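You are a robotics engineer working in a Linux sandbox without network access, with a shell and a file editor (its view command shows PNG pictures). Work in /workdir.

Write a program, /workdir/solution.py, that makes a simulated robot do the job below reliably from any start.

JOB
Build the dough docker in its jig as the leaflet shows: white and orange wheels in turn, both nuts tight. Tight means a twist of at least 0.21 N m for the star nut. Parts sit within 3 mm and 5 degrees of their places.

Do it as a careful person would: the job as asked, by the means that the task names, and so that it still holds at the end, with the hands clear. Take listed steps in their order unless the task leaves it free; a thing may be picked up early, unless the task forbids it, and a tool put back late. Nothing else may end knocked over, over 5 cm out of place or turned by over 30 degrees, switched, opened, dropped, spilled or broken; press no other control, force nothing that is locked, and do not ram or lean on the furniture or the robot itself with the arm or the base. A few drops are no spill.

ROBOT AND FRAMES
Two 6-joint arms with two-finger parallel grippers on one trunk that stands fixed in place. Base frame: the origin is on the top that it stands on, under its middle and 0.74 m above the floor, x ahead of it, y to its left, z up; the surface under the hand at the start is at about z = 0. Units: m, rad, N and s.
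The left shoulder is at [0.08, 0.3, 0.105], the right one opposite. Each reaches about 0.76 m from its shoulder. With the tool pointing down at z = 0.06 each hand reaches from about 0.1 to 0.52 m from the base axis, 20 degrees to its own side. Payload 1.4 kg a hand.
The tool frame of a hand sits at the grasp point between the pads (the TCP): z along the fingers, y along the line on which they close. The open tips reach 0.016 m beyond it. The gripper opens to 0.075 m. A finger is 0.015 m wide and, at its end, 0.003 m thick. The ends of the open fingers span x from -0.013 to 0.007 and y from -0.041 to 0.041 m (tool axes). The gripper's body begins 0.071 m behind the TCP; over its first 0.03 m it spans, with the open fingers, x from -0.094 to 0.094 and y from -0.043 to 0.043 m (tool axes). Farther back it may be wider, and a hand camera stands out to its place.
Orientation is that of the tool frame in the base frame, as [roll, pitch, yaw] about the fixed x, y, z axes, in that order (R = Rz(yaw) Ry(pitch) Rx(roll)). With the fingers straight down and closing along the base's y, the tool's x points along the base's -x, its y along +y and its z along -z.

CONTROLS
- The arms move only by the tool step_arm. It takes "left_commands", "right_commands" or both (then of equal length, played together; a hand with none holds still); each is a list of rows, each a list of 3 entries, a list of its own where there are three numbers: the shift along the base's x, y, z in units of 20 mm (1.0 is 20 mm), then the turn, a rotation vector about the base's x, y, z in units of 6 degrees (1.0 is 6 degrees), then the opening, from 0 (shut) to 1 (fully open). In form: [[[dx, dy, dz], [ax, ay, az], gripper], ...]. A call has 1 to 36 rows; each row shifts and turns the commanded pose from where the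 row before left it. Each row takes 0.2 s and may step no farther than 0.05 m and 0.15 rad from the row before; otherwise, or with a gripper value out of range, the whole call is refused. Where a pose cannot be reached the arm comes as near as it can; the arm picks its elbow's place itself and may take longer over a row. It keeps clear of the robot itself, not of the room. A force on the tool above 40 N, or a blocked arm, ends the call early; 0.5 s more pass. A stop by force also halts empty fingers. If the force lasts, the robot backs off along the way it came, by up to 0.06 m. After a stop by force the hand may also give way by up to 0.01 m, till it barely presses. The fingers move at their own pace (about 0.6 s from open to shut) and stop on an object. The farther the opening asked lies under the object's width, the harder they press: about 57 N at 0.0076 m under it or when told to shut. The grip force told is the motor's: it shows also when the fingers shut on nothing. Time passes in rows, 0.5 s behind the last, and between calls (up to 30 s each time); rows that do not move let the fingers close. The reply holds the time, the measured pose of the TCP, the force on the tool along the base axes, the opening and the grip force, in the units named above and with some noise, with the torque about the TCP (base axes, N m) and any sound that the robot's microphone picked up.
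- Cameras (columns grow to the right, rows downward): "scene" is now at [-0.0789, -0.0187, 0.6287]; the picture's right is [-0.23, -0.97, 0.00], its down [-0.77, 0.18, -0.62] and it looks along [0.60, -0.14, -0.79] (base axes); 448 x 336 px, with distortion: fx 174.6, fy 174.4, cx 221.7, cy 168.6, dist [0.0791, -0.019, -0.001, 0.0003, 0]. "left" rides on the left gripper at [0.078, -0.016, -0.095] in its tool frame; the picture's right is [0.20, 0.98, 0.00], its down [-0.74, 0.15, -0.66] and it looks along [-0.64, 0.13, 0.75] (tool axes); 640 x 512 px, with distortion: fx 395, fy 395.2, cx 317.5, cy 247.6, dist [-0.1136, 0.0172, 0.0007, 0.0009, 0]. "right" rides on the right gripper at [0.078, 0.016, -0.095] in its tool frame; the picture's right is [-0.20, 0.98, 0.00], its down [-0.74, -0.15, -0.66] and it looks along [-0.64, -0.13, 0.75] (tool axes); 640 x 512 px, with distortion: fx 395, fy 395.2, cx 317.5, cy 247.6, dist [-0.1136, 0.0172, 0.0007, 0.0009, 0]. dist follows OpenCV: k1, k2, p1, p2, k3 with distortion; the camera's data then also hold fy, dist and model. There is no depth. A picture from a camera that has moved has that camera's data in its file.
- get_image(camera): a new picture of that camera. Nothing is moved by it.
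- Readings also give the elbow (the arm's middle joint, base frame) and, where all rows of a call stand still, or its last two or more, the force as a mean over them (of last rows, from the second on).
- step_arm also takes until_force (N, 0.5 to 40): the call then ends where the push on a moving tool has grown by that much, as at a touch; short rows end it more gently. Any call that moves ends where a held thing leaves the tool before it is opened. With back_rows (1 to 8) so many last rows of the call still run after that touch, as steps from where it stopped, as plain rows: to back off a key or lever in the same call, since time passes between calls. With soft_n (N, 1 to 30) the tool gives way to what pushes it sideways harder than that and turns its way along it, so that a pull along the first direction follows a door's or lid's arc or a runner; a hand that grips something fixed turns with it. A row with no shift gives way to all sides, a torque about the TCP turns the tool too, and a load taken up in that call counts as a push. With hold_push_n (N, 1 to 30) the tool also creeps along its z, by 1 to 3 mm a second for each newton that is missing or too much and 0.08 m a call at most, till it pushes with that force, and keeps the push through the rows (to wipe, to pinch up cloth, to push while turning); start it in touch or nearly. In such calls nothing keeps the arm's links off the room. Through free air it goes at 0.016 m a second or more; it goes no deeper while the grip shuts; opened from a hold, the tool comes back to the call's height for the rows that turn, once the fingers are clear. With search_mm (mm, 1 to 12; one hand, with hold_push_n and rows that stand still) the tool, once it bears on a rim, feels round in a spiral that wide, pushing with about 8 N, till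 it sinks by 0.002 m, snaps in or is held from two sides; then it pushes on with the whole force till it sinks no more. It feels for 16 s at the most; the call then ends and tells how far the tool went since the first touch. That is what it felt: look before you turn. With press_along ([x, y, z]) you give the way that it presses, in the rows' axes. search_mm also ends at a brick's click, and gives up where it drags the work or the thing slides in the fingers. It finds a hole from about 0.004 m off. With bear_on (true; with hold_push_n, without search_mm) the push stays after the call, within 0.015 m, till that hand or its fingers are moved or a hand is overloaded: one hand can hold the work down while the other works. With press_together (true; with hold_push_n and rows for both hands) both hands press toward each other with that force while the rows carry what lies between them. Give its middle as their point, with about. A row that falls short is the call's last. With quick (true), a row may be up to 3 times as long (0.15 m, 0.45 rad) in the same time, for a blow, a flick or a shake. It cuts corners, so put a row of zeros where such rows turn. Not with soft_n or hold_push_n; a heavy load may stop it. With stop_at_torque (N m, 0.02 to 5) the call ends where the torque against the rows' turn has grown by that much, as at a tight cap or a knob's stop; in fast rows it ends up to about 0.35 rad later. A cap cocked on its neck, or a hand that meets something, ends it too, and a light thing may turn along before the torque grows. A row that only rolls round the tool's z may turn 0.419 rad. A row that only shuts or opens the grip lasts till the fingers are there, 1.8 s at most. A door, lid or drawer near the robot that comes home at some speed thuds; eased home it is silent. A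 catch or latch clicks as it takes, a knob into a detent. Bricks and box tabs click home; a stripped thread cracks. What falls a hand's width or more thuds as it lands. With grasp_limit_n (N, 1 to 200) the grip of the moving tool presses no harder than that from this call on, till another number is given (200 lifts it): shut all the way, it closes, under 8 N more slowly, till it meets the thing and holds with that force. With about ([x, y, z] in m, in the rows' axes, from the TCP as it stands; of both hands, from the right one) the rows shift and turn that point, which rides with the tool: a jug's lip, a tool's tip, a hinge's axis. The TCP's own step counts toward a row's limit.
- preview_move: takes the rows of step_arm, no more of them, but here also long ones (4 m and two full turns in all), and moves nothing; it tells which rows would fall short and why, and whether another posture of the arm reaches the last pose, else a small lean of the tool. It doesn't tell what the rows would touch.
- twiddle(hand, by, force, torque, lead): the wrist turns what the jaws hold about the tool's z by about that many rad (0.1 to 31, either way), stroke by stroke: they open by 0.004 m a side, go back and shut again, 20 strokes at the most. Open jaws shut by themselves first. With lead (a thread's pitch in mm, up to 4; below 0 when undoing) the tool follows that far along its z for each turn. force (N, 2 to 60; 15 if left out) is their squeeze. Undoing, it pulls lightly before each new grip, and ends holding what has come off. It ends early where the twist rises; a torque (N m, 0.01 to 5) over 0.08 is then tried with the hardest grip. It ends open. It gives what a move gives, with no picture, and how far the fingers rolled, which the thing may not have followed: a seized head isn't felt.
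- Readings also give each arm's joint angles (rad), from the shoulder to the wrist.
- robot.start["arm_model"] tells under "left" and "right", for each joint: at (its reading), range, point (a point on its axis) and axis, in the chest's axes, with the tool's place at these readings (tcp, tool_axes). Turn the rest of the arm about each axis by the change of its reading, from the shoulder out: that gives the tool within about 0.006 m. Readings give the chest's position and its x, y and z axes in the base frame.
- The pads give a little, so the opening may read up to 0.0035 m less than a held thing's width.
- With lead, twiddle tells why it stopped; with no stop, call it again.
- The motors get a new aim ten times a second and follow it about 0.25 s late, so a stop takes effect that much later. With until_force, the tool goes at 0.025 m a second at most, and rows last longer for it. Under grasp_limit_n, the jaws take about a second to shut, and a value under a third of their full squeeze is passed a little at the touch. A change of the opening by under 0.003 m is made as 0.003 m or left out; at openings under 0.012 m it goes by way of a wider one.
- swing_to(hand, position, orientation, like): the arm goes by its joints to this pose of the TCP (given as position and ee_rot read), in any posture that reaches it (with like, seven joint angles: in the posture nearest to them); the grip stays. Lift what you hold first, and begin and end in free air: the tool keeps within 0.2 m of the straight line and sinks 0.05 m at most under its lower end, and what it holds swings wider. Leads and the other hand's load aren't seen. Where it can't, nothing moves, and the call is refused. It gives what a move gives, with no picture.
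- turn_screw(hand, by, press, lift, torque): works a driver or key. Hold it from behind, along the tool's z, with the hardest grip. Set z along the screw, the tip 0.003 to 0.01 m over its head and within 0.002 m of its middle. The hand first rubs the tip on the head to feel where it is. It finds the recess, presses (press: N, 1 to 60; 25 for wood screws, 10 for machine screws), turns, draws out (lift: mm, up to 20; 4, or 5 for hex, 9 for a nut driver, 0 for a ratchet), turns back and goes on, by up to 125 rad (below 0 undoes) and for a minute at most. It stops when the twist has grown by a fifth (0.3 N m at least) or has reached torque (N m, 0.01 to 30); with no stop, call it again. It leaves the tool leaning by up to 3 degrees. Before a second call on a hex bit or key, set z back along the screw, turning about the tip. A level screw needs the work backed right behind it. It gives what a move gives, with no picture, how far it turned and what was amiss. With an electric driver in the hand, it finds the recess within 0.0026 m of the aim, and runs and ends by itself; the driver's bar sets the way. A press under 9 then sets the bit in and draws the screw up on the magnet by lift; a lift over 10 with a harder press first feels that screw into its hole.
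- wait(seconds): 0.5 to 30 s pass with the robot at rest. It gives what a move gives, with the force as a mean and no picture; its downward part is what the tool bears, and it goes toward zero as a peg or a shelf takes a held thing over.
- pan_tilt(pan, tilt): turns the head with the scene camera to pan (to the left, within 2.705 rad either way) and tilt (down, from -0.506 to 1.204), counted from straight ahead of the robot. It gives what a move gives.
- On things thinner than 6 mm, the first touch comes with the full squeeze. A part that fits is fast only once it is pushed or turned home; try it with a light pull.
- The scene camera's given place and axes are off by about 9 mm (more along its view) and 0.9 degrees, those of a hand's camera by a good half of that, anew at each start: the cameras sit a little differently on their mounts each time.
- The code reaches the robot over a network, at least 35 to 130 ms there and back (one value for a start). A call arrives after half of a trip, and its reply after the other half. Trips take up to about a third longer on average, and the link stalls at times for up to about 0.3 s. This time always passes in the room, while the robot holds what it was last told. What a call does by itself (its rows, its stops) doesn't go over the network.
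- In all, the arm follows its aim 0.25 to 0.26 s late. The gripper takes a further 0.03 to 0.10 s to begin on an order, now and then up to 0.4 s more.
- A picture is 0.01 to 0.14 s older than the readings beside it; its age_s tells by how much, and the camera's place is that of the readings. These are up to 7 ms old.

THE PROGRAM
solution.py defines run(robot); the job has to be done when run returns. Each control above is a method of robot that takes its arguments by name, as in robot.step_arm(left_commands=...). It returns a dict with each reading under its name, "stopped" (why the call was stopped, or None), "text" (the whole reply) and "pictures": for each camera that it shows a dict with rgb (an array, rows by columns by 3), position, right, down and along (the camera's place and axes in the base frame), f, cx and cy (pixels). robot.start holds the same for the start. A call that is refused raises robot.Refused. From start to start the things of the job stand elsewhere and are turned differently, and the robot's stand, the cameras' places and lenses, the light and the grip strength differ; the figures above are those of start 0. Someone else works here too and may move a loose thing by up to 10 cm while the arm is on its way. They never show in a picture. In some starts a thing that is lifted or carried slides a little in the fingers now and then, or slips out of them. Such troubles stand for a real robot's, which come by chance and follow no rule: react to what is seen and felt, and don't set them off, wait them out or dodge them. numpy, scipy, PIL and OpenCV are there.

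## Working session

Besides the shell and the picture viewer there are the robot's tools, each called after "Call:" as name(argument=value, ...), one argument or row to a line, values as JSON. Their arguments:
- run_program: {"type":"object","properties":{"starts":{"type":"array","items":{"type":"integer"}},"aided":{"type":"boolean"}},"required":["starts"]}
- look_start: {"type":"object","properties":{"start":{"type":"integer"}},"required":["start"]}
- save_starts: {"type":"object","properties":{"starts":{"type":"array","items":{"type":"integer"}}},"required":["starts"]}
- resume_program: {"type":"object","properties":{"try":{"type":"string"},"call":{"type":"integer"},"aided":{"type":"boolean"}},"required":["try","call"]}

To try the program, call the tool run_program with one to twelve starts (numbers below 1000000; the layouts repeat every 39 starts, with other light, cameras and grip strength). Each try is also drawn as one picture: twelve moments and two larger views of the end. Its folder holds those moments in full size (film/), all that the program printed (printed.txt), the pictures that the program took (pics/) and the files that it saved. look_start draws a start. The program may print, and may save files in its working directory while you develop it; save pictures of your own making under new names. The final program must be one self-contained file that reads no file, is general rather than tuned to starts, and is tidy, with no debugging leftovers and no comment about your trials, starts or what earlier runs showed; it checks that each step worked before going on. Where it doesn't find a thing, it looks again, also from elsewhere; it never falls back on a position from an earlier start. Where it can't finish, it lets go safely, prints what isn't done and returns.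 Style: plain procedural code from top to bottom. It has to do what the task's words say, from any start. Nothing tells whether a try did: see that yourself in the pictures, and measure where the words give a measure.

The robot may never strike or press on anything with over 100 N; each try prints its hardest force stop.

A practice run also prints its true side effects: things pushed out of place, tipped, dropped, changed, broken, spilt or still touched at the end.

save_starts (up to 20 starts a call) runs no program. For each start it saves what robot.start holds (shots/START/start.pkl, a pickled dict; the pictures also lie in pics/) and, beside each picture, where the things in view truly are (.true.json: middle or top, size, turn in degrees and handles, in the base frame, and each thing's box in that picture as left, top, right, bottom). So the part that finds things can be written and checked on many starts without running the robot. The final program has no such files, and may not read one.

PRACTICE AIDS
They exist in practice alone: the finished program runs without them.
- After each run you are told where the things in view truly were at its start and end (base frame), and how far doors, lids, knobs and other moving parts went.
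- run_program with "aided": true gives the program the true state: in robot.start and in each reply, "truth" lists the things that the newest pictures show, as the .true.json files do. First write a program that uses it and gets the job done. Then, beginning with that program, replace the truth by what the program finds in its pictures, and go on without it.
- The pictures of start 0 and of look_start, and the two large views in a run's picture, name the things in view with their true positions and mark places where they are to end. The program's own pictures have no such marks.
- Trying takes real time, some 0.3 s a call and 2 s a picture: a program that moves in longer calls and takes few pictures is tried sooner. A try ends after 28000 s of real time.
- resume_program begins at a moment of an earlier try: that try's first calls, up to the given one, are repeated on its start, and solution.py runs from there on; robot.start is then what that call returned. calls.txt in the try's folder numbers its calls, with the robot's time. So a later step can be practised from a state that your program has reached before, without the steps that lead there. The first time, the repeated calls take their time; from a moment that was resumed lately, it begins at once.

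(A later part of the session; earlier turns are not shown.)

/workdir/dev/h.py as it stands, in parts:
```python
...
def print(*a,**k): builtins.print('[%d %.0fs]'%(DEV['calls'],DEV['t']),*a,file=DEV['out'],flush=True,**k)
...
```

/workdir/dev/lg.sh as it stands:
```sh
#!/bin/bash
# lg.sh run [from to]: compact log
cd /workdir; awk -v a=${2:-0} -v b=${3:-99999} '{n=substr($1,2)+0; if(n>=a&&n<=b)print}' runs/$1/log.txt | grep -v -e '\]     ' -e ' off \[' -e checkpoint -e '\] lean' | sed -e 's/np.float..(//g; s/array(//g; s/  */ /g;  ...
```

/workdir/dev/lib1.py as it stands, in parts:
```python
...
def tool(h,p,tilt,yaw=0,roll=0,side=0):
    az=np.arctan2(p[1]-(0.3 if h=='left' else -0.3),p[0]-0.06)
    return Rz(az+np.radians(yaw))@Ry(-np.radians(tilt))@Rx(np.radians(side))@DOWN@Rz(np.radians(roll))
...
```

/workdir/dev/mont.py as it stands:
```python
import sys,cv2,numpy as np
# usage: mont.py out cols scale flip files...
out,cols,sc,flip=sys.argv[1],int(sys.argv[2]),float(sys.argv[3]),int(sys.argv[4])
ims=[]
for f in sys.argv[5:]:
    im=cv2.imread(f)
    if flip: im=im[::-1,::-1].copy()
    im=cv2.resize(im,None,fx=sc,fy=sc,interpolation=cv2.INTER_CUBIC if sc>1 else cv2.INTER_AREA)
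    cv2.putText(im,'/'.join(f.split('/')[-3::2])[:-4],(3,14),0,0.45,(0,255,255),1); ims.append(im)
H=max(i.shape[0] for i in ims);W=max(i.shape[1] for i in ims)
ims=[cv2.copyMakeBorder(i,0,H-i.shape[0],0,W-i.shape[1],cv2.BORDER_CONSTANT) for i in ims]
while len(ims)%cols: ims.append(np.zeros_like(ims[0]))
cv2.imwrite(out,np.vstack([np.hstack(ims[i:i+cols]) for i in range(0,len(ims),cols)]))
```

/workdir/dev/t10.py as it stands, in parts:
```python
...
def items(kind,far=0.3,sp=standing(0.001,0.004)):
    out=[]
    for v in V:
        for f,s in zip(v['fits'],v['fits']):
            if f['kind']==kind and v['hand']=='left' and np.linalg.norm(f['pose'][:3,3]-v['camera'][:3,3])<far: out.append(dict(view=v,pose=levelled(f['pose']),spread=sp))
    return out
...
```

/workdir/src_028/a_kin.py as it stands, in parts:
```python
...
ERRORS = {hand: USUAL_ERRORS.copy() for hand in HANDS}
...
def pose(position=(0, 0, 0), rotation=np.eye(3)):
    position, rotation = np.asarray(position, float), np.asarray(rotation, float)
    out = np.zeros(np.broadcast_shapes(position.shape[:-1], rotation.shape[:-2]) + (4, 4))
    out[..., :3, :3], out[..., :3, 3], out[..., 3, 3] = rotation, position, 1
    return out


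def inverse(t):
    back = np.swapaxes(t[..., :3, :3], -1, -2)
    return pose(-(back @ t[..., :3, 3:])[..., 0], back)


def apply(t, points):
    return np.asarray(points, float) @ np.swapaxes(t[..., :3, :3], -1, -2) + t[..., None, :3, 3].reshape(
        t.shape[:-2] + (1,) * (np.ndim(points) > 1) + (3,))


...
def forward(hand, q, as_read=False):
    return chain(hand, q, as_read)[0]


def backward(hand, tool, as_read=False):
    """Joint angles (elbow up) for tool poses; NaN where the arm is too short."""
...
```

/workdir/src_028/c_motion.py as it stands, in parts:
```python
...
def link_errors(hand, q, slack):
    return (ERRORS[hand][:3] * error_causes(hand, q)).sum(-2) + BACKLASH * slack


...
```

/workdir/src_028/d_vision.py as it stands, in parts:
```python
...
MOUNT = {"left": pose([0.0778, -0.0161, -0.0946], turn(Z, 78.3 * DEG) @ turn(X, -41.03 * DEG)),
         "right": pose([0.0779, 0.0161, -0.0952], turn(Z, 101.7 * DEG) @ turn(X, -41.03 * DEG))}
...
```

```bash
cd /workdir && cat src/i_take.py src/j_seat.py src/l_run.py
```

```text
# ---------------------------------------------------------------- taking parts

def fit_thread(view, bolt, radius):
    """A standing bolt's pose, from the bright thread at its tip."""
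    model, blockers = SHAPES["thread"], in_the_way(view, [bolt])
    where = search(view, model, bolt["pose"], radius, [0], None, blockers)
    spread = np.diag([0.0004, 0.0004, 0.0007, radius / 0.15, radius / 0.15, 0.001])
    fit = None if where is None else refine(view, model, where, bolt["pose"], spread, blockers, 2.5)
    return fit if fit and fit["score"] > 0.5 else None


def locate(view, thing, radius=0.012):
    """Finds a loose thing anew, near its known place."""
    kind, blockers = thing["kind"], in_the_way(view, [thing])
    if kind == "bolt":
        fit = fit_thread(view, thing, radius)
    elif kind == "handle":
        fit = fit_near(view, kind, "blue", thing["pose"], radius, [0], np.diag([0.02, 0.02, 0.0015, 0.01, 0.01, 0.005]), blockers)
    else:
        fit = fit_near(view, kind, thing["colour"], thing["pose"], radius, np.arange(-12, 13, 4) * DEG,
                       standing(0.0015, 0.008), blockers)
    print("located", kind, fit and (round(float(fit["score"]), 2), mm(thing["pose"], fit["pose"])))  # DEV
    if fit:
        thing["pose"] = fit["pose"]
    else:
        WORLD["missed"].append(thing["pose"][:3, 3])
    return fit is not None


def upright(thing, height):
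    """A thing's pose, set level without moving the point at this height on its axis."""
    point = apply(thing["pose"], height * Z)
    return pose(point - height * Z, turn(Z, heading(thing["pose"])))


def holding(hand):
    """Whether the jaws still have their part."""
    arm = ARM[hand]
    if arm["held"] is not None and arm["width"] < 0.5 * GRIPS[arm["held"]["kind"]]["width"]:
        print("The", arm["held"]["kind"], "has slipped out of the fingers.")
        arm["held"] = None
    return arm["held"] is not None


def held_pose(hand):
    return tool_pose(hand) @ ARM[hand]["held"]["in hand"]


def carrying(hand, where):
    """The tool pose that has the held part at this pose."""
    return where @ inverse(ARM[hand]["held"]["in hand"])


def locate_in_hand(view):
    """Finds how the held part lies between the fingers: as it was gripped or, if that fits far worse, slid or swung."""
    if not holding(view["hand"]):
        return False
    thing = ARM[view["hand"]]["held"]
    model, blockers, gripped = SHAPES[thing["kind"]], in_the_way(view, [thing]), view["tool"] @ thing["as gripped"]
    pads = inverse(thing["as gripped"]) @ pose(TIP)
    shift, spin = {"bolt": (0.0008, 0.05), "handle": (0.001, 0.005), "side arm": (0.001, 0.03)}.get(thing["kind"], (0.002, 0.1))

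    def fitted(start, shift, swing):
        spread = np.c_[effect_of_nudge(np.eye(4), pads) * [shift, 0.0006, shift, 0.012, swing, 0.012], spin * np.eye(6)[5]]
        fit = None if start is None else refine(view, model, start, gripped, spread, blockers, 5, 0.3)
        return (fit["score"], fit["pose"]) if fit else (0, None)

    score, where = fitted(view["tool"] @ thing["in hand"], shift, 0.015)
    if score < 0.66:
        starts = [raised(gripped @ pads @ pose(rotation=turn(Y, swing * DEG)) @ inverse(pads), -slip)
                  for swing in range(-18, 19, 6) for slip in (0, 0.003, 0.006)]
        slid = max((fitted(search(view, model, start, 0.008, np.array([-1, 0, 1]) * spin, thing["colour"], blockers), 0.005, 0.15)
                    for start in starts), key=lambda fit: fit[0])
        print("  wide %.2f %.2f" % (score, slid[0]), slid[1] is not None and mm(gripped, slid[1]))  # DEV
        if slid[0] > score + 0.15:
            score, where = slid
            thing["as gripped"] = inverse(view["tool"]) @ where
    print("in hand %.2f %.2f" % (score, score), where is not None and mm(gripped, where))  # DEV
    if score > 0.4:
        thing["in hand"] = inverse(view["tool"]) @ where
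    return score > 0.4


def squared(in_hand, kind, height):
    """A part's pose in the hand once the shutting jaws have centred it and turned its flats to them."""
    if kind in ("side arm", "nut"):
        period = 2 * np.pi / GRIPS[kind]["turns"]
        askew = np.arctan2(in_hand[1, 1], in_hand[1, 0]) - np.pi / 2 - GRIPS[kind]["azimuths"][0] * DEG
        in_hand = spun(in_hand, (askew + period / 2) % period - period / 2)
    return pose(-apply(in_hand, height * Z)[1] * Y) @ in_hand


def lift_height(thing):
    """How far a thing goes straight up or down at its place on the table or in the rack."""
    return {"bolt": 0.03, "handle": 0.06}.get(thing["kind"], 0.025)


def take(robot, hand, thing, hold):
    """Picks a thing up with the hand at this pose on it. False if it is not there or does not come along."""
    kind, arm, height = thing["kind"], ARM[hand], apply(hold, TIP)[2]
    set_grip(robot, hand, opening(kind, hold))
    goal = upright(thing, height) @ hold
    for _ in range(3):
        expected, hover = goal, hover_height(thing, goal)
        if not travel(robot, hand, backward(hand, raised(goal, hover))) or not locate(look(robot, hand), thing):
            return False
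        goal = upright(thing, height) @ hold
        if np.linalg.norm(goal[:3, 3] - expected[:3, 3]) < 0.005:
            break
    there = slide(robot, hand, raised(goal, hover - 0.004), free=True) and slide(robot, hand, raised(goal, 0.002), free=True)
    if there:
        settle(robot, hand, goal, TIP, (1.2, 1.2, 0.7), 4)
        there = np.linalg.norm(apply(tool_pose(hand), TIP) - apply(goal, TIP)) < 0.004
    print("at grip", mm(goal, tool_pose(hand)))  # DEV
    if not there or abs(set_grip(robot, hand, 0) + 0.001 - GRIPS[kind]["width"]) > 0.004:
        set_grip(robot, hand, opening(kind, hold))
        lift(robot, hand, hover)
        return False
    thing["in hand"] = thing["as gripped"] = squared(inverse(tool_pose(hand)) @ thing["pose"], kind, height)
    arm["held"] = thing
    lift(robot, hand, lift_height(thing))
    IN_RACK[:] = [slot for slot in IN_RACK if slot["slot"] is not thing.get("slot")]
    return locate_in_hand(look(robot, hand))


def let_go(robot, hand, where, top=0.0):
    """Opens the jaws and lifts them over the part, which is then at this pose, and over the height `top`."""
    thing = ARM[hand]["held"]
    set_grip(robot, hand, opening(thing["kind"], inverse(thing["in hand"])))
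    ARM[hand]["held"], thing["pose"] = None, where
    tool = tool_pose(hand)
    lift(robot, hand, max(hover_height(thing, tool), top + 0.016 - apply(tool, TIP)[2]))


def put_down(robot, hand, where):
    """Sets the held part on the table or back in the rack."""
    thing = ARM[hand]["held"]
    if travel(robot, hand, backward(hand, carrying(hand, raised(where, lift_height(thing))))) and holding(hand):
        slide(robot, hand, carrying(hand, raised(where, -0.001)), 0.004)
        let_go(robot, hand, where)
        if "slot" in thing:
            IN_RACK.append({key: thing[key] for key in ("kind", "colour", "slot")})
        return True
    return False


def move_aside(robot, thing):
    """Moves a flat part that lies awkwardly to a spot where it can be taken well."""
    cost, hand, hold = choose_any_grip(thing)
    spot = choose_spot(hand, thing, hold) if np.isfinite(cost) else None
    print("move aside", thing["kind"], thing["pose"][:2, 3], cost, hand, spot is not None and spot[:2, 3])  # DEV
    return spot is not None and take(robot, hand, thing, hold) and put_down(robot, hand, spot)


# ---------------------------------------------------------------- putting parts in their places

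BOLT_TIP = 0.15 * Z
NUT_CATCHES = 0.0077  # how far over its seat a nut sinks onto the thread


def seat_bolt(robot, hand, seat):
    """Leans the bolt so that a corner of its head dips into the pocket, slides that corner home and rights the bolt."""
    bolt, pocket = ARM[hand]["held"], seat
    corner = -np.sign(bolt["in hand"][0, :3] + 0.3 * bolt["in hand"][1, :3]) * [1, 1, 0] / np.sqrt(2)

    def leaning(shift, height, lean):
        return carrying(hand, pocket @ pose(shift * corner + height * Z, rotmat(lean * DEG * np.cross(Z, corner))))

    def head():
        return difference(pocket, held_pose(hand))[:3]

    for start in (-0.0035, -0.005, -0.002, -0.0035, -0.0065):
        slide(robot, hand, leaning(start, 0.016, 8), 0.004, free=True)
        view = look(robot, hand)
        if not locate_in_hand(view):
            return False
        spread = np.diag([0.001] * 3 + [0.004] * 3)
        jig = refine(view, SHAPES["jig"], WORLD["jig"], WORLD["jig"], spread, in_the_way(view, ["jig"]), 5)
        if jig and jig["score"] > 0.6:
            pocket = pose(apply(jig["pose"] @ inverse(WORLD["jig"]), seat[:3, 3]), seat[:3, :3])
        print("pocket", jig and jig["score"], mm(seat, pocket))  # DEV
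        point = bolt["in hand"][:3, 3]
        settle(robot, hand, leaning(start, 0.0115, 8), point, (0.7, 0.7, 1), 3)
        print("  over", head() * 1000, corner)  # DEV
        slide(robot, hand, leaning(start, 0.0075, 8), 0.002)
        print("  touch", head() * 1000, feel(hand))  # DEV
        for push in (0.8, 1.4, 2.0, 2.8):
            if head()[2] < 0.005 or head() @ corner > 0.004 or not holding(hand):
                break
            way = pocket[:3, :3] @ (0.005 * corner - head() * [1, 1, 0])
            press(robot, hand, leaning(0.001, head()[2] - 0.0005, 8), point, push * way / np.linalg.norm(way) - 2 * Z)
            print("  pushed", push, head() * 1000, feel(hand))  # DEV
        if not holding(hand):
            return False
        if head()[2] < 0.0065:
            press(robot, hand, leaning(0, 0, 0), point, -2 * Z)
            print("bolt in", mm(pocket, held_pose(hand)), feel(hand))  # DEV
            if head()[2] < 0.003 and np.linalg.norm(head()[:2]) < 0.004:
                return holding(hand)
        lift(robot, hand, 0.014 - head()[2])
    return False


def sight_line(view, bolt, radius):
    """A list of the camera's place and the direction in which it sees a bolt's tip; empty if it does not."""
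    fit, eye = fit_thread(view, bolt, radius), view["camera"][:3, 3]
    ray = fit and apply(fit["pose"], BOLT_TIP) - eye
    return [(eye, ray / np.linalg.norm(ray))] if fit else []


def meeting_point(lines, guess, spread):
    """The point nearest to lines of sight and to a guess, which is good to `spread` along x, y and z."""
    normal, pull = np.diag(np.array(spread) ** -2.0), np.zeros(3)
    for eye, ray in lines:
        across = (np.eye(3) - np.outer(ray, ray)) / 0.0004 ** 2
        normal, pull = normal + across, pull + across @ (eye - guess)
    return guess + np.linalg.solve(normal, pull)


def tip_of(bolt):
    return apply(bolt["pose"], BOLT_TIP)


def set_tip(bolt, tip):
    """Leans a bolt in its pocket so that its tip is at this point."""
    lean = rotmat(np.cross(Z, tip - bolt["seat"][:3, 3]) / BOLT_TIP[2])
    bolt["pose"] = pose(tip - lean @ BOLT_TIP, lean)


def bolts_for(kind, seat):
    """The seated bolts that pass through a part at this seat, the near one first."""
    bolts = [bolt for bolt in seated("bolt") if gap(bolt["seat"], seat) < (0.035 if kind == "side arm" else 0.015)]
    return sorted(bolts, key=lambda bolt: bolt["seat"][0, 3])


def over(seat, bolt, tip, height, pitch=0.0):
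    """The pose of a part that has the hole for this bolt at a height over a tip, and its far end raised by `pitch`."""
    hole = (bolt["seat"][:3, 3] - seat[:3, 3]) * [1, 1, 0]
    return pose(tip + height * Z, rotmat(-pitch * DEG * WORLD["jig"][:3, 1])) @ pose(-hole, seat[:3, :3])


def sight_tips(robot, hand, seat, bolts, spread):
    """Finds the bolts' tips anew, from just over them or, if the held part hides one, from beside them."""
    lines, heading_axes = [[] for _ in bolts], turn(Z, azimuth_of(tool_pose(hand)))
    back = -0.025 * (ARM[hand]["held"]["kind"] == "handle")
    for offset in ((0, 0), (back, 0.028), (back, -0.028), (back + 0.02, 0.04), (back + 0.02, -0.04)):
        place = tip_of(bolts[0]) + heading_axes[:, :2] @ offset
        slide(robot, hand, carrying(hand, over(seat, bolts[0], place, 0.015)), 0.005, free=True)
        view = look(robot, hand)
        if not locate_in_hand(view):
            return False
        lines = [own or sight_line(view, bolt, 0.008) for bolt, own in zip(bolts, lines)]
        if all(lines):
            break
    print("tips", offset, [len(own) for own in lines], 1000 * np.array([meeting_point(own, tip_of(bolt), spread) - tip_of(bolt) for own, bolt in zip(lines, bolts)]).ravel())  # DEV
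    for bolt, own in zip(bolts, lines):
        set_tip(bolt, meeting_point(own, tip_of(bolt), spread))
    return all(lines)


def peck(robot, hand, seat, bolt, aim, pitches):
    """Lowers one hole of the held part gently onto a bolt's tip and stands the bolt upright. True if the tip is in.

    A bolt leans over at the least push and the part cannot slide on it, so nothing but the aim finds the hole.
    """
    hole = apply(inverse(seat), bolt["seat"][:3, 3]) * [1, 1, 0]
    point, tip = apply(ARM[hand]["held"]["in hand"], hole), tip_of(bolt) + aim
    home = apply(bolt["seat"], BOLT_TIP)

    def at(place, height, pitch):
        return carrying(hand, over(seat, bolt, place, height, pitch))

    def depth():
        return tip[2] - apply(tool_pose(hand), point)[2]

    slide(robot, hand, at(tip, 0.004, pitches[0]), 0.004, free=True)
    settle(robot, hand, at(tip, 0.003, pitches[0]), point, (0.6, 0.6, 1.2), 6)
    print("over", (apply(tool_pose(hand), point) - tip) * 1000, aim * 1000, aim_error(robot, hand, bolt, hole))  # DEV
    slide(robot, hand, at(tip, -0.0015, pitches[1]), 0.002)
    sink(robot, hand, point, 0.0045)
    print("pecked", (apply(tool_pose(hand), point) - tip) * 1000, feel(hand))  # DEV
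    if np.linalg.norm((tip - home)[:2]) > 0.004:
        tip[:2] = home[:2]
        press(robot, hand, at(tip, -depth(), pitches[1]), point, -0.7 * Z)
        set_tip(bolt, tip - aim)
    if 0.002 < depth() < 0.005:
        slide(robot, hand, at(tip, -depth() - 0.001, pitches[1]), 0.002)
        sink(robot, hand, point, 0.003)
        print("entered", (apply(tool_pose(hand), point) - tip) * 1000, feel(hand))  # DEV
    if depth() > (0.0035 if ARM[hand]["held"]["kind"] == "nut" else 0.005):
        return True
    set_tip(bolt, [*tip_of(bolt)[:2], np.clip(tip[2] - depth() + 0.0005, BOLT_TOP - 0.005, BOLT_TOP + 0.005)])
    return False


def take_down(robot, hand, seat, drop):
    """Takes the held part down its bolts to `drop` above its seat. Where it sticks, it is drawn back and rocked."""
    rocks = [(2, 0), (-2, 0), (0, 2), (0, -2)]
    lean = np.eye(4)
    while holding(hand):
        goal = max(held_pose(hand)[2, 3] - seat[2, 3] - 0.018, drop)
        slide(robot, hand, carrying(hand, raised(seat, goal) @ lean), 0.005)
        height = held_pose(hand)[2, 3] - seat[2, 3]
        if height > goal + 0.006:
            print("stuck", mm(seat, held_pose(hand)), feel(hand))  # DEV
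            if not rocks:
                return False
            lean = pose(rotation=rotmat(np.r_[rocks.pop(0), 0] * DEG))
            slide(robot, hand, carrying(hand, raised(seat, height + 0.004) @ lean), 0.005)
        elif goal == drop:
            print("down", mm(seat, held_pose(hand)), drop, feel(hand))  # DEV
            return True
    return False


def thread_on(robot, hand, seat, drop):
    """Sets a part on the tips of its bolts, the near one first, and takes it down them.

    The camera tells least about the distance to a tip. A miss tells the tip's height, and with it that distance;
    after further misses the aim is varied.
    """
    kind = ARM[hand]["held"]["kind"]
    bolts = bolts_for(kind, seat)
    aims = [[(0, 0), (0, 0), (2, 0), (-2, 0), (0, 2), (0, -2), (4, 0), (-4, 0)] for _ in bolts]
    pitches, spread = [(9, 9), (9, 4)] if len(bolts) == 2 else [(0, 0)], (0.001, 0.001, 0.001)
    while all(aims) and sight_tips(robot, hand, seat, bolts, spread):
        for bolt, own, pitch in zip(bolts, aims, pitches):
            if not peck(robot, hand, seat, bolt, turn(Z, azimuth_of(tool_pose(hand)))[:, :2] @ own[0] / 1000, pitch):
                own.pop(0)
                break
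        else:
            if kind == "nut" or take_down(robot, hand, seat, drop):
                return holding(hand)
            aims = [own[1:] for own in aims]
        if not holding(hand):
            return False
        lowest = apply(held_pose(hand), SHAPES[kind]["skin"])[:, 2].min()
        lift(robot, hand, BOLT_TOP + 0.01 - lowest)
        spread = (0.002, 0.002, 0.0005)
    return False


def mount_part(robot, hand, seat):
    """Carries the held part to its seat. True if it has let go of it there."""
    thing, choice = ARM[hand]["held"], choose_turn(hand, seat)
    if choice is None:
        return False
    kind, (seat, drop) = thing["kind"], choice
    if not travel(robot, hand, backward(hand, carrying(hand, raised(seat, entry_height(kind, seat) + 0.016)))):
        return False
    placed = holding(hand) and (seat_bolt(robot, hand, seat) if kind == "bolt" else thread_on(robot, hand, seat, drop))
    if placed:
        let_go(robot, hand, raised(seat, NUT_CATCHES * (kind == "nut")), BOLT_TOP)
    return placed


def views_of_stack(robot, hand, points, count):
    """Yields pictures of these points from different sides."""
    options, rays = postures_seeing(hand, points, 0.17, 0.27, 0.02), []
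    if len(options):
        lines = points.mean(0) - (forward(hand, options) @ mount(hand))[:, :3, 3]
        lines /= np.linalg.norm(lines, axis=1)[:, None]
    for _ in range(count * (len(options) > 0)):
        alike = np.max([np.abs(lines[:, 2] + 0.7)] + [np.abs(lines @ ray) for ray in rays], axis=0)
        best = (alike + 0.08 * np.linalg.norm(options - joints(hand), axis=1)).argmin()
        rays.append(lines[best])
        if travel(robot, hand, options[best]):
            yield look(robot, hand)


def find_tip(views, bolt):
    """Looks for the tip of a bolt that may lean far over in its pocket. True if two views agree on it."""
    home = apply(bolt["seat"], BOLT_TIP)
    for radius in (0.008, 0.025):
        set_tip(bolt, home)
        lines = [line for view in views for line in sight_line(view, bolt, radius)]
        for pair in combinations(lines, 2):
            tip = meeting_point(pair, home, (0.02, 0.02, 0.003))
            near = [(eye, ray) for eye, ray in lines if np.linalg.norm(np.cross(tip - eye, ray)) < 0.002]
            if len(near) > 1 and abs(tip[2] - home[2]) < 0.004 and np.linalg.norm(tip - home) < 0.03:
                set_tip(bolt, meeting_point(near, home, (0.008, 0.008, 0.002)))
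                print("tip", len(views), radius, len(near), (tip_of(bolt) - home) * 1000)  # DEV
                return True
    return False


def find_seated(view, thing, seat):
    """Whether a part is seen at its seat, or on its bolts' lean just beside it."""
    kind = thing["kind"]
    yaws = np.array(LOOKS[kind][2] if kind in ("wheel", "nut") else (-3, 0, 3)) * DEG
    fit = fit_near(view, kind, thing["colour"], thing["pose"], 0.008, yaws, standing(0.002, 0.03), in_the_way(view, [thing]))
    print("inspect", kind, fit and (round(float(fit["score"]), 2), mm(seat, fit["pose"])))  # DEV
    if fit and (np.abs(fit["pose"][:3, 3] - seat[:3, 3]) < [0.01, 0.01, 0.005]).all():
        thing["pose"] = fit["pose"]
        return True
    return False


def inspect(robot, hand, looks, thing=None, seat=None):
    """Finds where the bolts' tips are and tells whether a part is seen at this pose."""
    tips = [apply(bolt["seat"], BOLT_TIP) for bolt in seated("bolt")]
    unseen = [bolt for bolt in seated("bolt") if all(gap(nut["seat"], bolt["seat"]) > 0.01 for nut in seated("nut"))]
    seen, views = thing is None or thing["kind"] == "bolt", []
    middle = np.mean(tips, 0) - 0.01 * Z if seen else seat[:3, 3] + 0.015 * Z
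    if not seen:
        thing["pose"] = spun(seat, (heading(thing["pose"]) - heading(seat)) * (thing["kind"] in ("wheel", "nut")))
    for view in views_of_stack(robot, hand, np.vstack(tips + [middle + box((-0.025, 0.025), (-0.025, 0.025), [0])]), looks):
        views.append(view)
        seen = seen or find_seated(view, thing, seat)
        unseen = [bolt for bolt in unseen if not find_tip(views, bolt)]
        if seen and not unseen:
            break
    return seen and not any(thing is bolt for bolt in unseen)


# ---------------------------------------------------------------- the job

AWKWARD = 15  # a flat part that costs more than this to take is first moved aside


def put_back(robot):
    for hand in HANDS:
        if holding(hand):
            put_down(robot, hand, ARM[hand]["held"]["pose"])


def clear_way(robot):
    """Moves aside the parts that would be hard to take once the docker stands in the jig."""
    for kind, colour in KINDS:
        for thing in loose(kind, colour):
            if cost_beside_stack(thing) > AWKWARD and not move_aside(robot, thing):
                put_back(robot)


def add_part(robot, step, attempt):
    """Takes a part, puts it in its seat and looks whether it is there."""
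    kind, colour, seat = *step[:2], seat_of(step)
    for may_move in (True, False):
        options = [(*choose_grip(thing, seat, attempt), thing) for thing in loose(kind, colour)]
        cost, hand, hold, thing = min(options, key=lambda option: option[0], default=(np.inf, None, None, None))
        if not may_move or cost < 2 * AWKWARD or thing is None or "slot" in thing:
            break
        if not move_aside(robot, thing):
            put_back(robot)
    print("STEP", kind, colour, attempt, "cost %.1f" % cost, hand, hand and (azimuth_of(hold) // DEG, np.arcsin(np.linalg.norm(hold[:2, 2])) // DEG))  # DEV
    if not np.isfinite(cost):
        return False
    if take(robot, hand, thing, hold) or "slot" in thing:
        for _ in range(3 if "slot" in thing else 1):
            if holding(hand) and mount_part(robot, hand, seat):
                return confirm(robot, hand, thing, seat)
    return False


def confirm(robot, hand, thing, seat):
    """Whether a part that was let go is at its seat. If it is not seen there, nor on the table, it looks once more."""
    resting, thing["seat"] = raised(seat, NUT_CATCHES * (thing["kind"] == "nut")), seat
    if inspect(robot, hand, 4, thing, resting):
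        return True
    del thing["seat"]
    if not look_around(robot, 0.0):
        WORLD["things"].append(thing)
        thing["seat"] = seat
        if inspect(robot, hand, 8, thing, resting):
            return True
        del thing["seat"]
    return False


def build(robot, first=0):
    """Gives the number of steps that are done."""
    for number, step in list(enumerate(STEPS))[first:]:
        checkpoint(number)  # DEV
        for attempt in range(5):
            if add_part(robot, step, attempt):
                break
            put_back(robot)
            if any(map(holding, HANDS)):
                return number
            look_around(robot, 0.06 * attempt - 0.06)
            if number > 1:
                inspect(robot, min(WORLD["hands"], key=lambda hand: gap(pose(BASE[hand]), WORLD["jig"])), 5)
        else:
            return number
        if step[0] == "nut":
            nut = min(seated("nut"), key=lambda nut: np.linalg.norm(nut["seat"] - seat_of(step)))
            checkpoint(number)  # DEV
            if not tighten(robot, nut, NUT_CATCHES):
                return number
    return len(STEPS)


def run(robot):
    survey(robot)
    vs_truth(); show_cal()  # DEV
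    clear_way(robot)
    done = build(robot)
    if done == len(STEPS):
        print(tighten(robot, min(seated("nut"), key=lambda nut: np.linalg.norm(nut["seat"] - seat_of(STEPS[-2]))), 0))
    for hand in WORLD["hands"]:
        park(robot, hand)
    say("done", done)  # DEV
```

```bash
cd /workdir && W=170 dev/lg.sh 028_start57 100 200
```

```text
[148] jig [368.4 31.1] 0.23 [5. 2. 2. 7. 13. 20. 16. 6. 2. 3. 5. 2. 6. 9. 6. 1. 2. 2. 2. 2. 3. 2. 1. 3. 3. 1. 4. 1. 2. 1. 2.]
[148] STEP bolt None 0 cost 1.1 right (59.0), 20.0))
[152] located bolt (0.79, [0.08, -0.03, 0.27, 0.05, 0.1 , 0.]))
[156] at grip [-0.24 -1.16 0.22 0.16 0.45 -0.08]
[159] wide 0.37 0.65 [-5.02 -7.01 -11.56 -2.72 1.95 -0.86]
[159] in hand 0.65 0.65 [-5.02 -7.01 -11.56 -2.72 1.95 -0.86]
[163] wide 0.57 0.72 [3.43 3.38 -9.21 0.35 -0.63 0.03]
[163] in hand 0.72 0.72 [3.43 3.38 -9.21 0.35 -0.63 0.03]
[163] pocket 0.73 [0.05 -0.67 -0.3 0. 0. 0.]
[167] over [2.57 2.64 20.41] [0.71 0.71 0.]
[168] !! stopped in row 1 (right hand): the held thing left the tool; the commanded pose is now the measured one
[168] !! stopped stopped in row 1 (right hand): the held thing left the tool; the commanded pose is now the measured one
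[168] cut short: stopped in row 1 (right hand): the held thing left the tool; the commanded pose is now the measured one
[169] touch [1.51 1.52 19.] [0.6 -1.3 -0.6 0.01 -0.03 0.]
[169] The bolt has slipped out of the fingers.
[169] look around
```

```bash
cd /workdir && ls runs/028_start57 | head -30; ls runs/028_start57/ | wc -l; python3 dev/mont.py /tmp/m.png 3 0.8 1 runs/028_start57/v_0152.jpg runs/028_start57/v_0159.jpg runs/028_start57/v_0163.jpg; sed -n 150,172p runs/028_start57/calls.txt | cut -c1-200
```

```text
calls.txt
ck_1073.pkl
ck_148.pkl
ck_169.pkl
ck_350.pkl
ck_495.pkl
ck_639.pkl
ck_783.pkl
ck_927.pkl
film
film.png
lags.pkl
log.txt
p
pics
printed.txt
solution.py
v_0010.jpg
v_0012.jpg
v_0014.jpg
v_0016.jpg
v_0018.jpg
v_0020.jpg
v_0022.jpg
v_0025.jpg
v_0027.jpg
v_0029.jpg
v_0031.jpg
v_0033.jpg
v_0035.jpg
462
150 377.1 s swing_to
151 382.8 s step_arm
152 382.9 s get_image
153 384.1 s step_arm
154 387.1 s step_arm
155 387.8 s swing_to
156 389.8 s step_arm
157 390.8 s step_arm
158 392.6 s step_arm
159 392.6 s get_image
160 394.4 s swing_to
161 398.4 s step_arm
162 400.4 s step_arm
163 400.4 s get_image
164 402.2 s swing_to
165 404.2 s step_arm
166 406.1 s step_arm
167 407.5 s step_arm
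168 408.2 s step_arm
169 408.9 s swing_to
170 409.7 s swing_to
171 416.1 s step_arm
172 417.3 s step_arm
```

View /tmp/m.png

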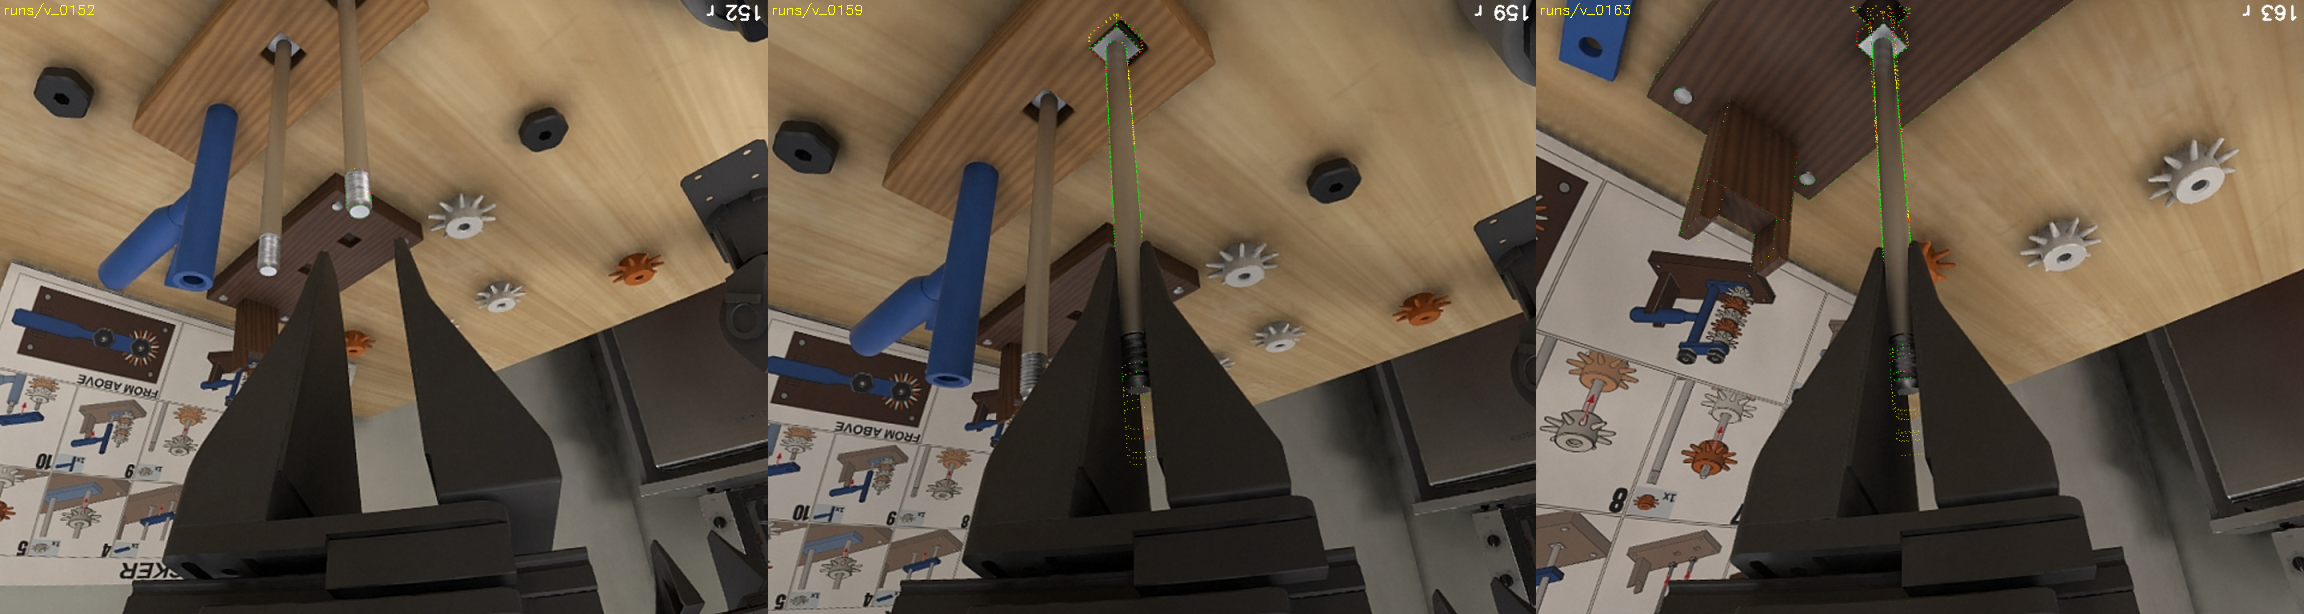

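```bash
cd /workdir && cat dev/ld.py && cat > dev/t75.py <<'EOF'
exec(open('/workdir/dev/ld.py').read())
run=sys.argv[1]; name=sys.argv[2]; calls=list(map(int,sys.argv[3:]))
ck=min(int(f.split('_')[-1][:-4]) for f in glob.glob(f'runs/{run}/ck_*.pkl')); J=pickle.load(open(f'runs/{run}/ck_{ck}.pkl','rb'))[1]['jig']
G=J@pose([-.3735,-min((-.07,.03,.33,.43),key=lambda v:abs(v-J[1,3])),0])
for c in calls:
    p=pickle.load(open(f'runs/{run}/p/%04d.pkl'%c,'rb')); h=p['hand']; ERRORS[h][:]=p['errors']; pc=p['pic']
    cam=pose(pc['position'],Rotation.from_matrix(np.array([pc['right'],pc['down'],pc['along']]).T).as_matrix()); q=backward(h,cam@inverse(MOUNT[h]),True); tool=forward(h,q+link_errors(h,q,p['slack']))
    print(c,'tool',(tool[:3,3]*1000).round(1))
    for t in p['truth'] or []:
        if t['name']==name: print('   ',{k:v for k,v in t.items() if k in('centre','tilt','yaw','size','top')}, 'in tool',(apply(inverse(tool),apply(G,np.array(t['centre'])))*1000).round(1))
EOF
python3 dev/t75.py 028_start57 "long bolt" 152 159 163
```

```text
import sys,pickle,time,glob
for f in sorted(glob.glob('/workdir/src/*.py')): exec(compile(open(f).read(),f,'exec'))
np.set_printoptions(precision=2,suppress=True,linewidth=200)
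def views(run):
    V=[]
    for h in HANDS: ARM[h].pop('table',None); ERRORS[h][:]=0
    for l in pickle.load(open(f'/workdir/runs/{run}/log.pkl','rb')):
        a=ARM[l['hand']]; a['slack']=l['slack']; a['width']=l['width']; v=make_view(l['hand'],l['pic']); v['log']=l; V.append(v)
    return V
def pic(run,call):
    p=pickle.load(open(f'/workdir/runs/{run}/p/%04d.pkl'%call,'rb')); h=p['hand']; a=ARM[h]; a['slack']=p['slack']; a['width']=p['width']; ERRORS[h][:]=p['errors']
    v=make_view(h,p['pic']); v['log']=p; return v
def calls_with_pics(run,a=0,b=99999): return [n for n in sorted(int(f[-8:-4]) for f in glob.glob(f'/workdir/runs/{run}/p/*.pkl')) if a<=n<=b]
def wr(n,im): cv2.imwrite(n,np.ascontiguousarray(im[:,:,::-1]))
def grid(ims,c):
    ims=list(ims)
    while len(ims)%c: ims.append(np.zeros_like(ims[0]))
    return np.vstack([np.hstack(ims[i:i+c]) for i in range(0,len(ims),c)])
def overlay(rgb,fits,s=2):
    im=cv2.resize(rgb,None,fx=s,fy=s,interpolation=cv2.INTER_CUBIC)
    for f in fits:
        for u,n,d,c,e in zip(*f['debug']):
            p=tuple(((u+0.5)*s-0.5).round().astype(int)); cv2.circle(im,p,int(s>2),(0,255,0) if abs(d)<0.7 and c>0.4 else (255,0,0) if c>0.4 else (255,255,0),-1) if s>2 else cv2.rectangle(im,p,(p[0]+1,p[1]+1),(0,255,0) if abs(d)<0.7 and c>0.4 else (255,0,0) if c>0.4 else (255,255,0),-1)
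    return im
PAL=np.array([(200,200,120),(255,255,255),(255,120,0),(0,60,255),(0,0,0),(120,50,50),(180,130,40)],np.uint8)
def plot(series,W=320,H=260,title='',xl=None,yl=None):
    """series: list of (x,y,rgb)"""
    im=np.full((H,W,3),255,np.uint8); xs=np.concatenate([np.atleast_1d(s[0]) for s in series]); ys=np.concatenate([np.atleast_1d(s[1]) for s in series])
    xl=xl or (np.nanmin(xs),np.nanmax(xs)+1e-9); yl=yl or (np.nanmin(ys),np.nanmax(ys)+1e-9)
    P=lambda x,y:(int(35+(x-xl[0])/(xl[1]-xl[0])*(W-45)),int(H-20-(y-yl[0])/(yl[1]-yl[0])*(H-35)))
    for k,l in enumerate((xl,yl)):
        st=10**np.floor(np.log10((l[1]-l[0])/3)); st*=min((1,2,5,10),key=lambda m:abs((l[1]-l[0])/st/m-5))
        for t in np.arange(np.ceil(l[0]/st),l[1]/st+1e-9)*st:
            a,b=(P(t,yl[0]),P(t,yl[1])) if k==0 else (P(xl[0],t),P(xl[1],t)); cv2.line(im,a,b,(215,215,215)); cv2.putText(im,'%g'%round(t,6),(a[0]-8,H-5) if k==0 else (1,a[1]+4),0,0.36,(0,0,0))
    for x,y,c in series:
        for a,b in zip(np.atleast_1d(x),np.atleast_1d(y)):
            if np.isfinite(a+b): cv2.circle(im,P(a,b),2,c,-1)
    cv2.putText(im,title,(40,11),0,0.42,(0,0,0)); return im
def load_run(run,ck,keep=lambda p:True):
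    arm,w,vs,_,_=pickle.load(open(f'/workdir/runs/{run}/ck_{ck}.pkl','rb')); WORLD.update(w); VIEWS[:]=vs; V=[]
    for h in HANDS: ARM[h].clear(); ARM[h].update(arm[h]); e=ARM[h].pop('errors'); ERRORS[h][:]=0; ERRORS[h][:len(e)]=e
    for p in pickle.load(open(f'/workdir/runs/{run}/log.pkl','rb')):
        if keep(p):
            a=ARM[p['hand']]; a['slack']=p['slack']; a['width']=p['width']; v=make_view(p['hand'],p['pic']); v['log']=p; V.append(v)
    return V
def mm(t,o): return difference(t,o)*np.r_[[1000]*3,[1/DEG]*3]
def show_cal():
    sd=np.sqrt(np.diag(np.linalg.inv(WORLD['normal'])))
    for i,h in enumerate(HANDS):
        if not ERRORS[h].any(): continue
        e=ERRORS[h]; s=sd[30*i:30*i+30].reshape(5,6); print(h,'off',e[0]/DEG,s[0]/DEG,'flex',e[1]/DEG,'bl',e[2]/DEG,'mount',e[3,:3]*1000,s[3,:3]*1000,e[3,3:]/DEG,'foot',e[4,:3]*1000,e[4,3:5]/DEG)
    print('jig',WORLD['jig'][:2,3]*1000,heading(WORLD['jig'])/DEG,np.array([s.get('surprise',-1) for v in VIEWS for s in v['sightings'] if s['of jig']]).round())
def load_ck(run,ck):
    arm,w,vs,_,x=pickle.load(open(f'/workdir/runs/{run}/ck_{ck}.pkl','rb')); WORLD.update(w); VIEWS[:]=vs
    for h in HANDS: ARM[h].clear(); ARM[h].update(arm[h]); ARM[h].setdefault('tones',[ARM[h].get('table')]*5); ERRORS[h][:]=ARM[h].pop('errors')
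    return x
152 tool [ 160.4 -106.6  187.8]
    {'centre': [0.165, -0.106, 0.083], 'size': [0.014, 0.014, 0.15], 'yaw': -95.0, 'tilt': 0} in tool [35.   0.5 98.7]
    {'centre': [0.21, -0.109, 0.083], 'size': [0.014, 0.014, 0.15], 'yaw': -95.0, 'tilt': 0} in tool [ 13.3 -38.2 106.7]
159 tool [ 162.  -106.7  139.9]
    {'centre': [0.166, -0.106, 0.092], 'size': [0.014, 0.014, 0.15], 'yaw': -96.0, 'tilt': 0} in tool [15.9  1.1 45.2]
    {'centre': [0.21, -0.109, 0.083], 'size': [0.014, 0.014, 0.15], 'yaw': -95.0, 'tilt': 0} in tool [ -2.2 -36.8  61.4]
163 tool [378.   43.7 140.5]
    {'centre': [0.38, 0.041, 0.093], 'size': [0.014, 0.014, 0.15], 'yaw': -90.0, 'tilt': 5} in tool [16.3  0.9 44.7]
    {'centre': [0.212, -0.107, 0.083], 'size': [0.014, 0.014, 0.15], 'yaw': -96.0, 'tilt': 0} in tool [222.   75.1  -4.6]
```

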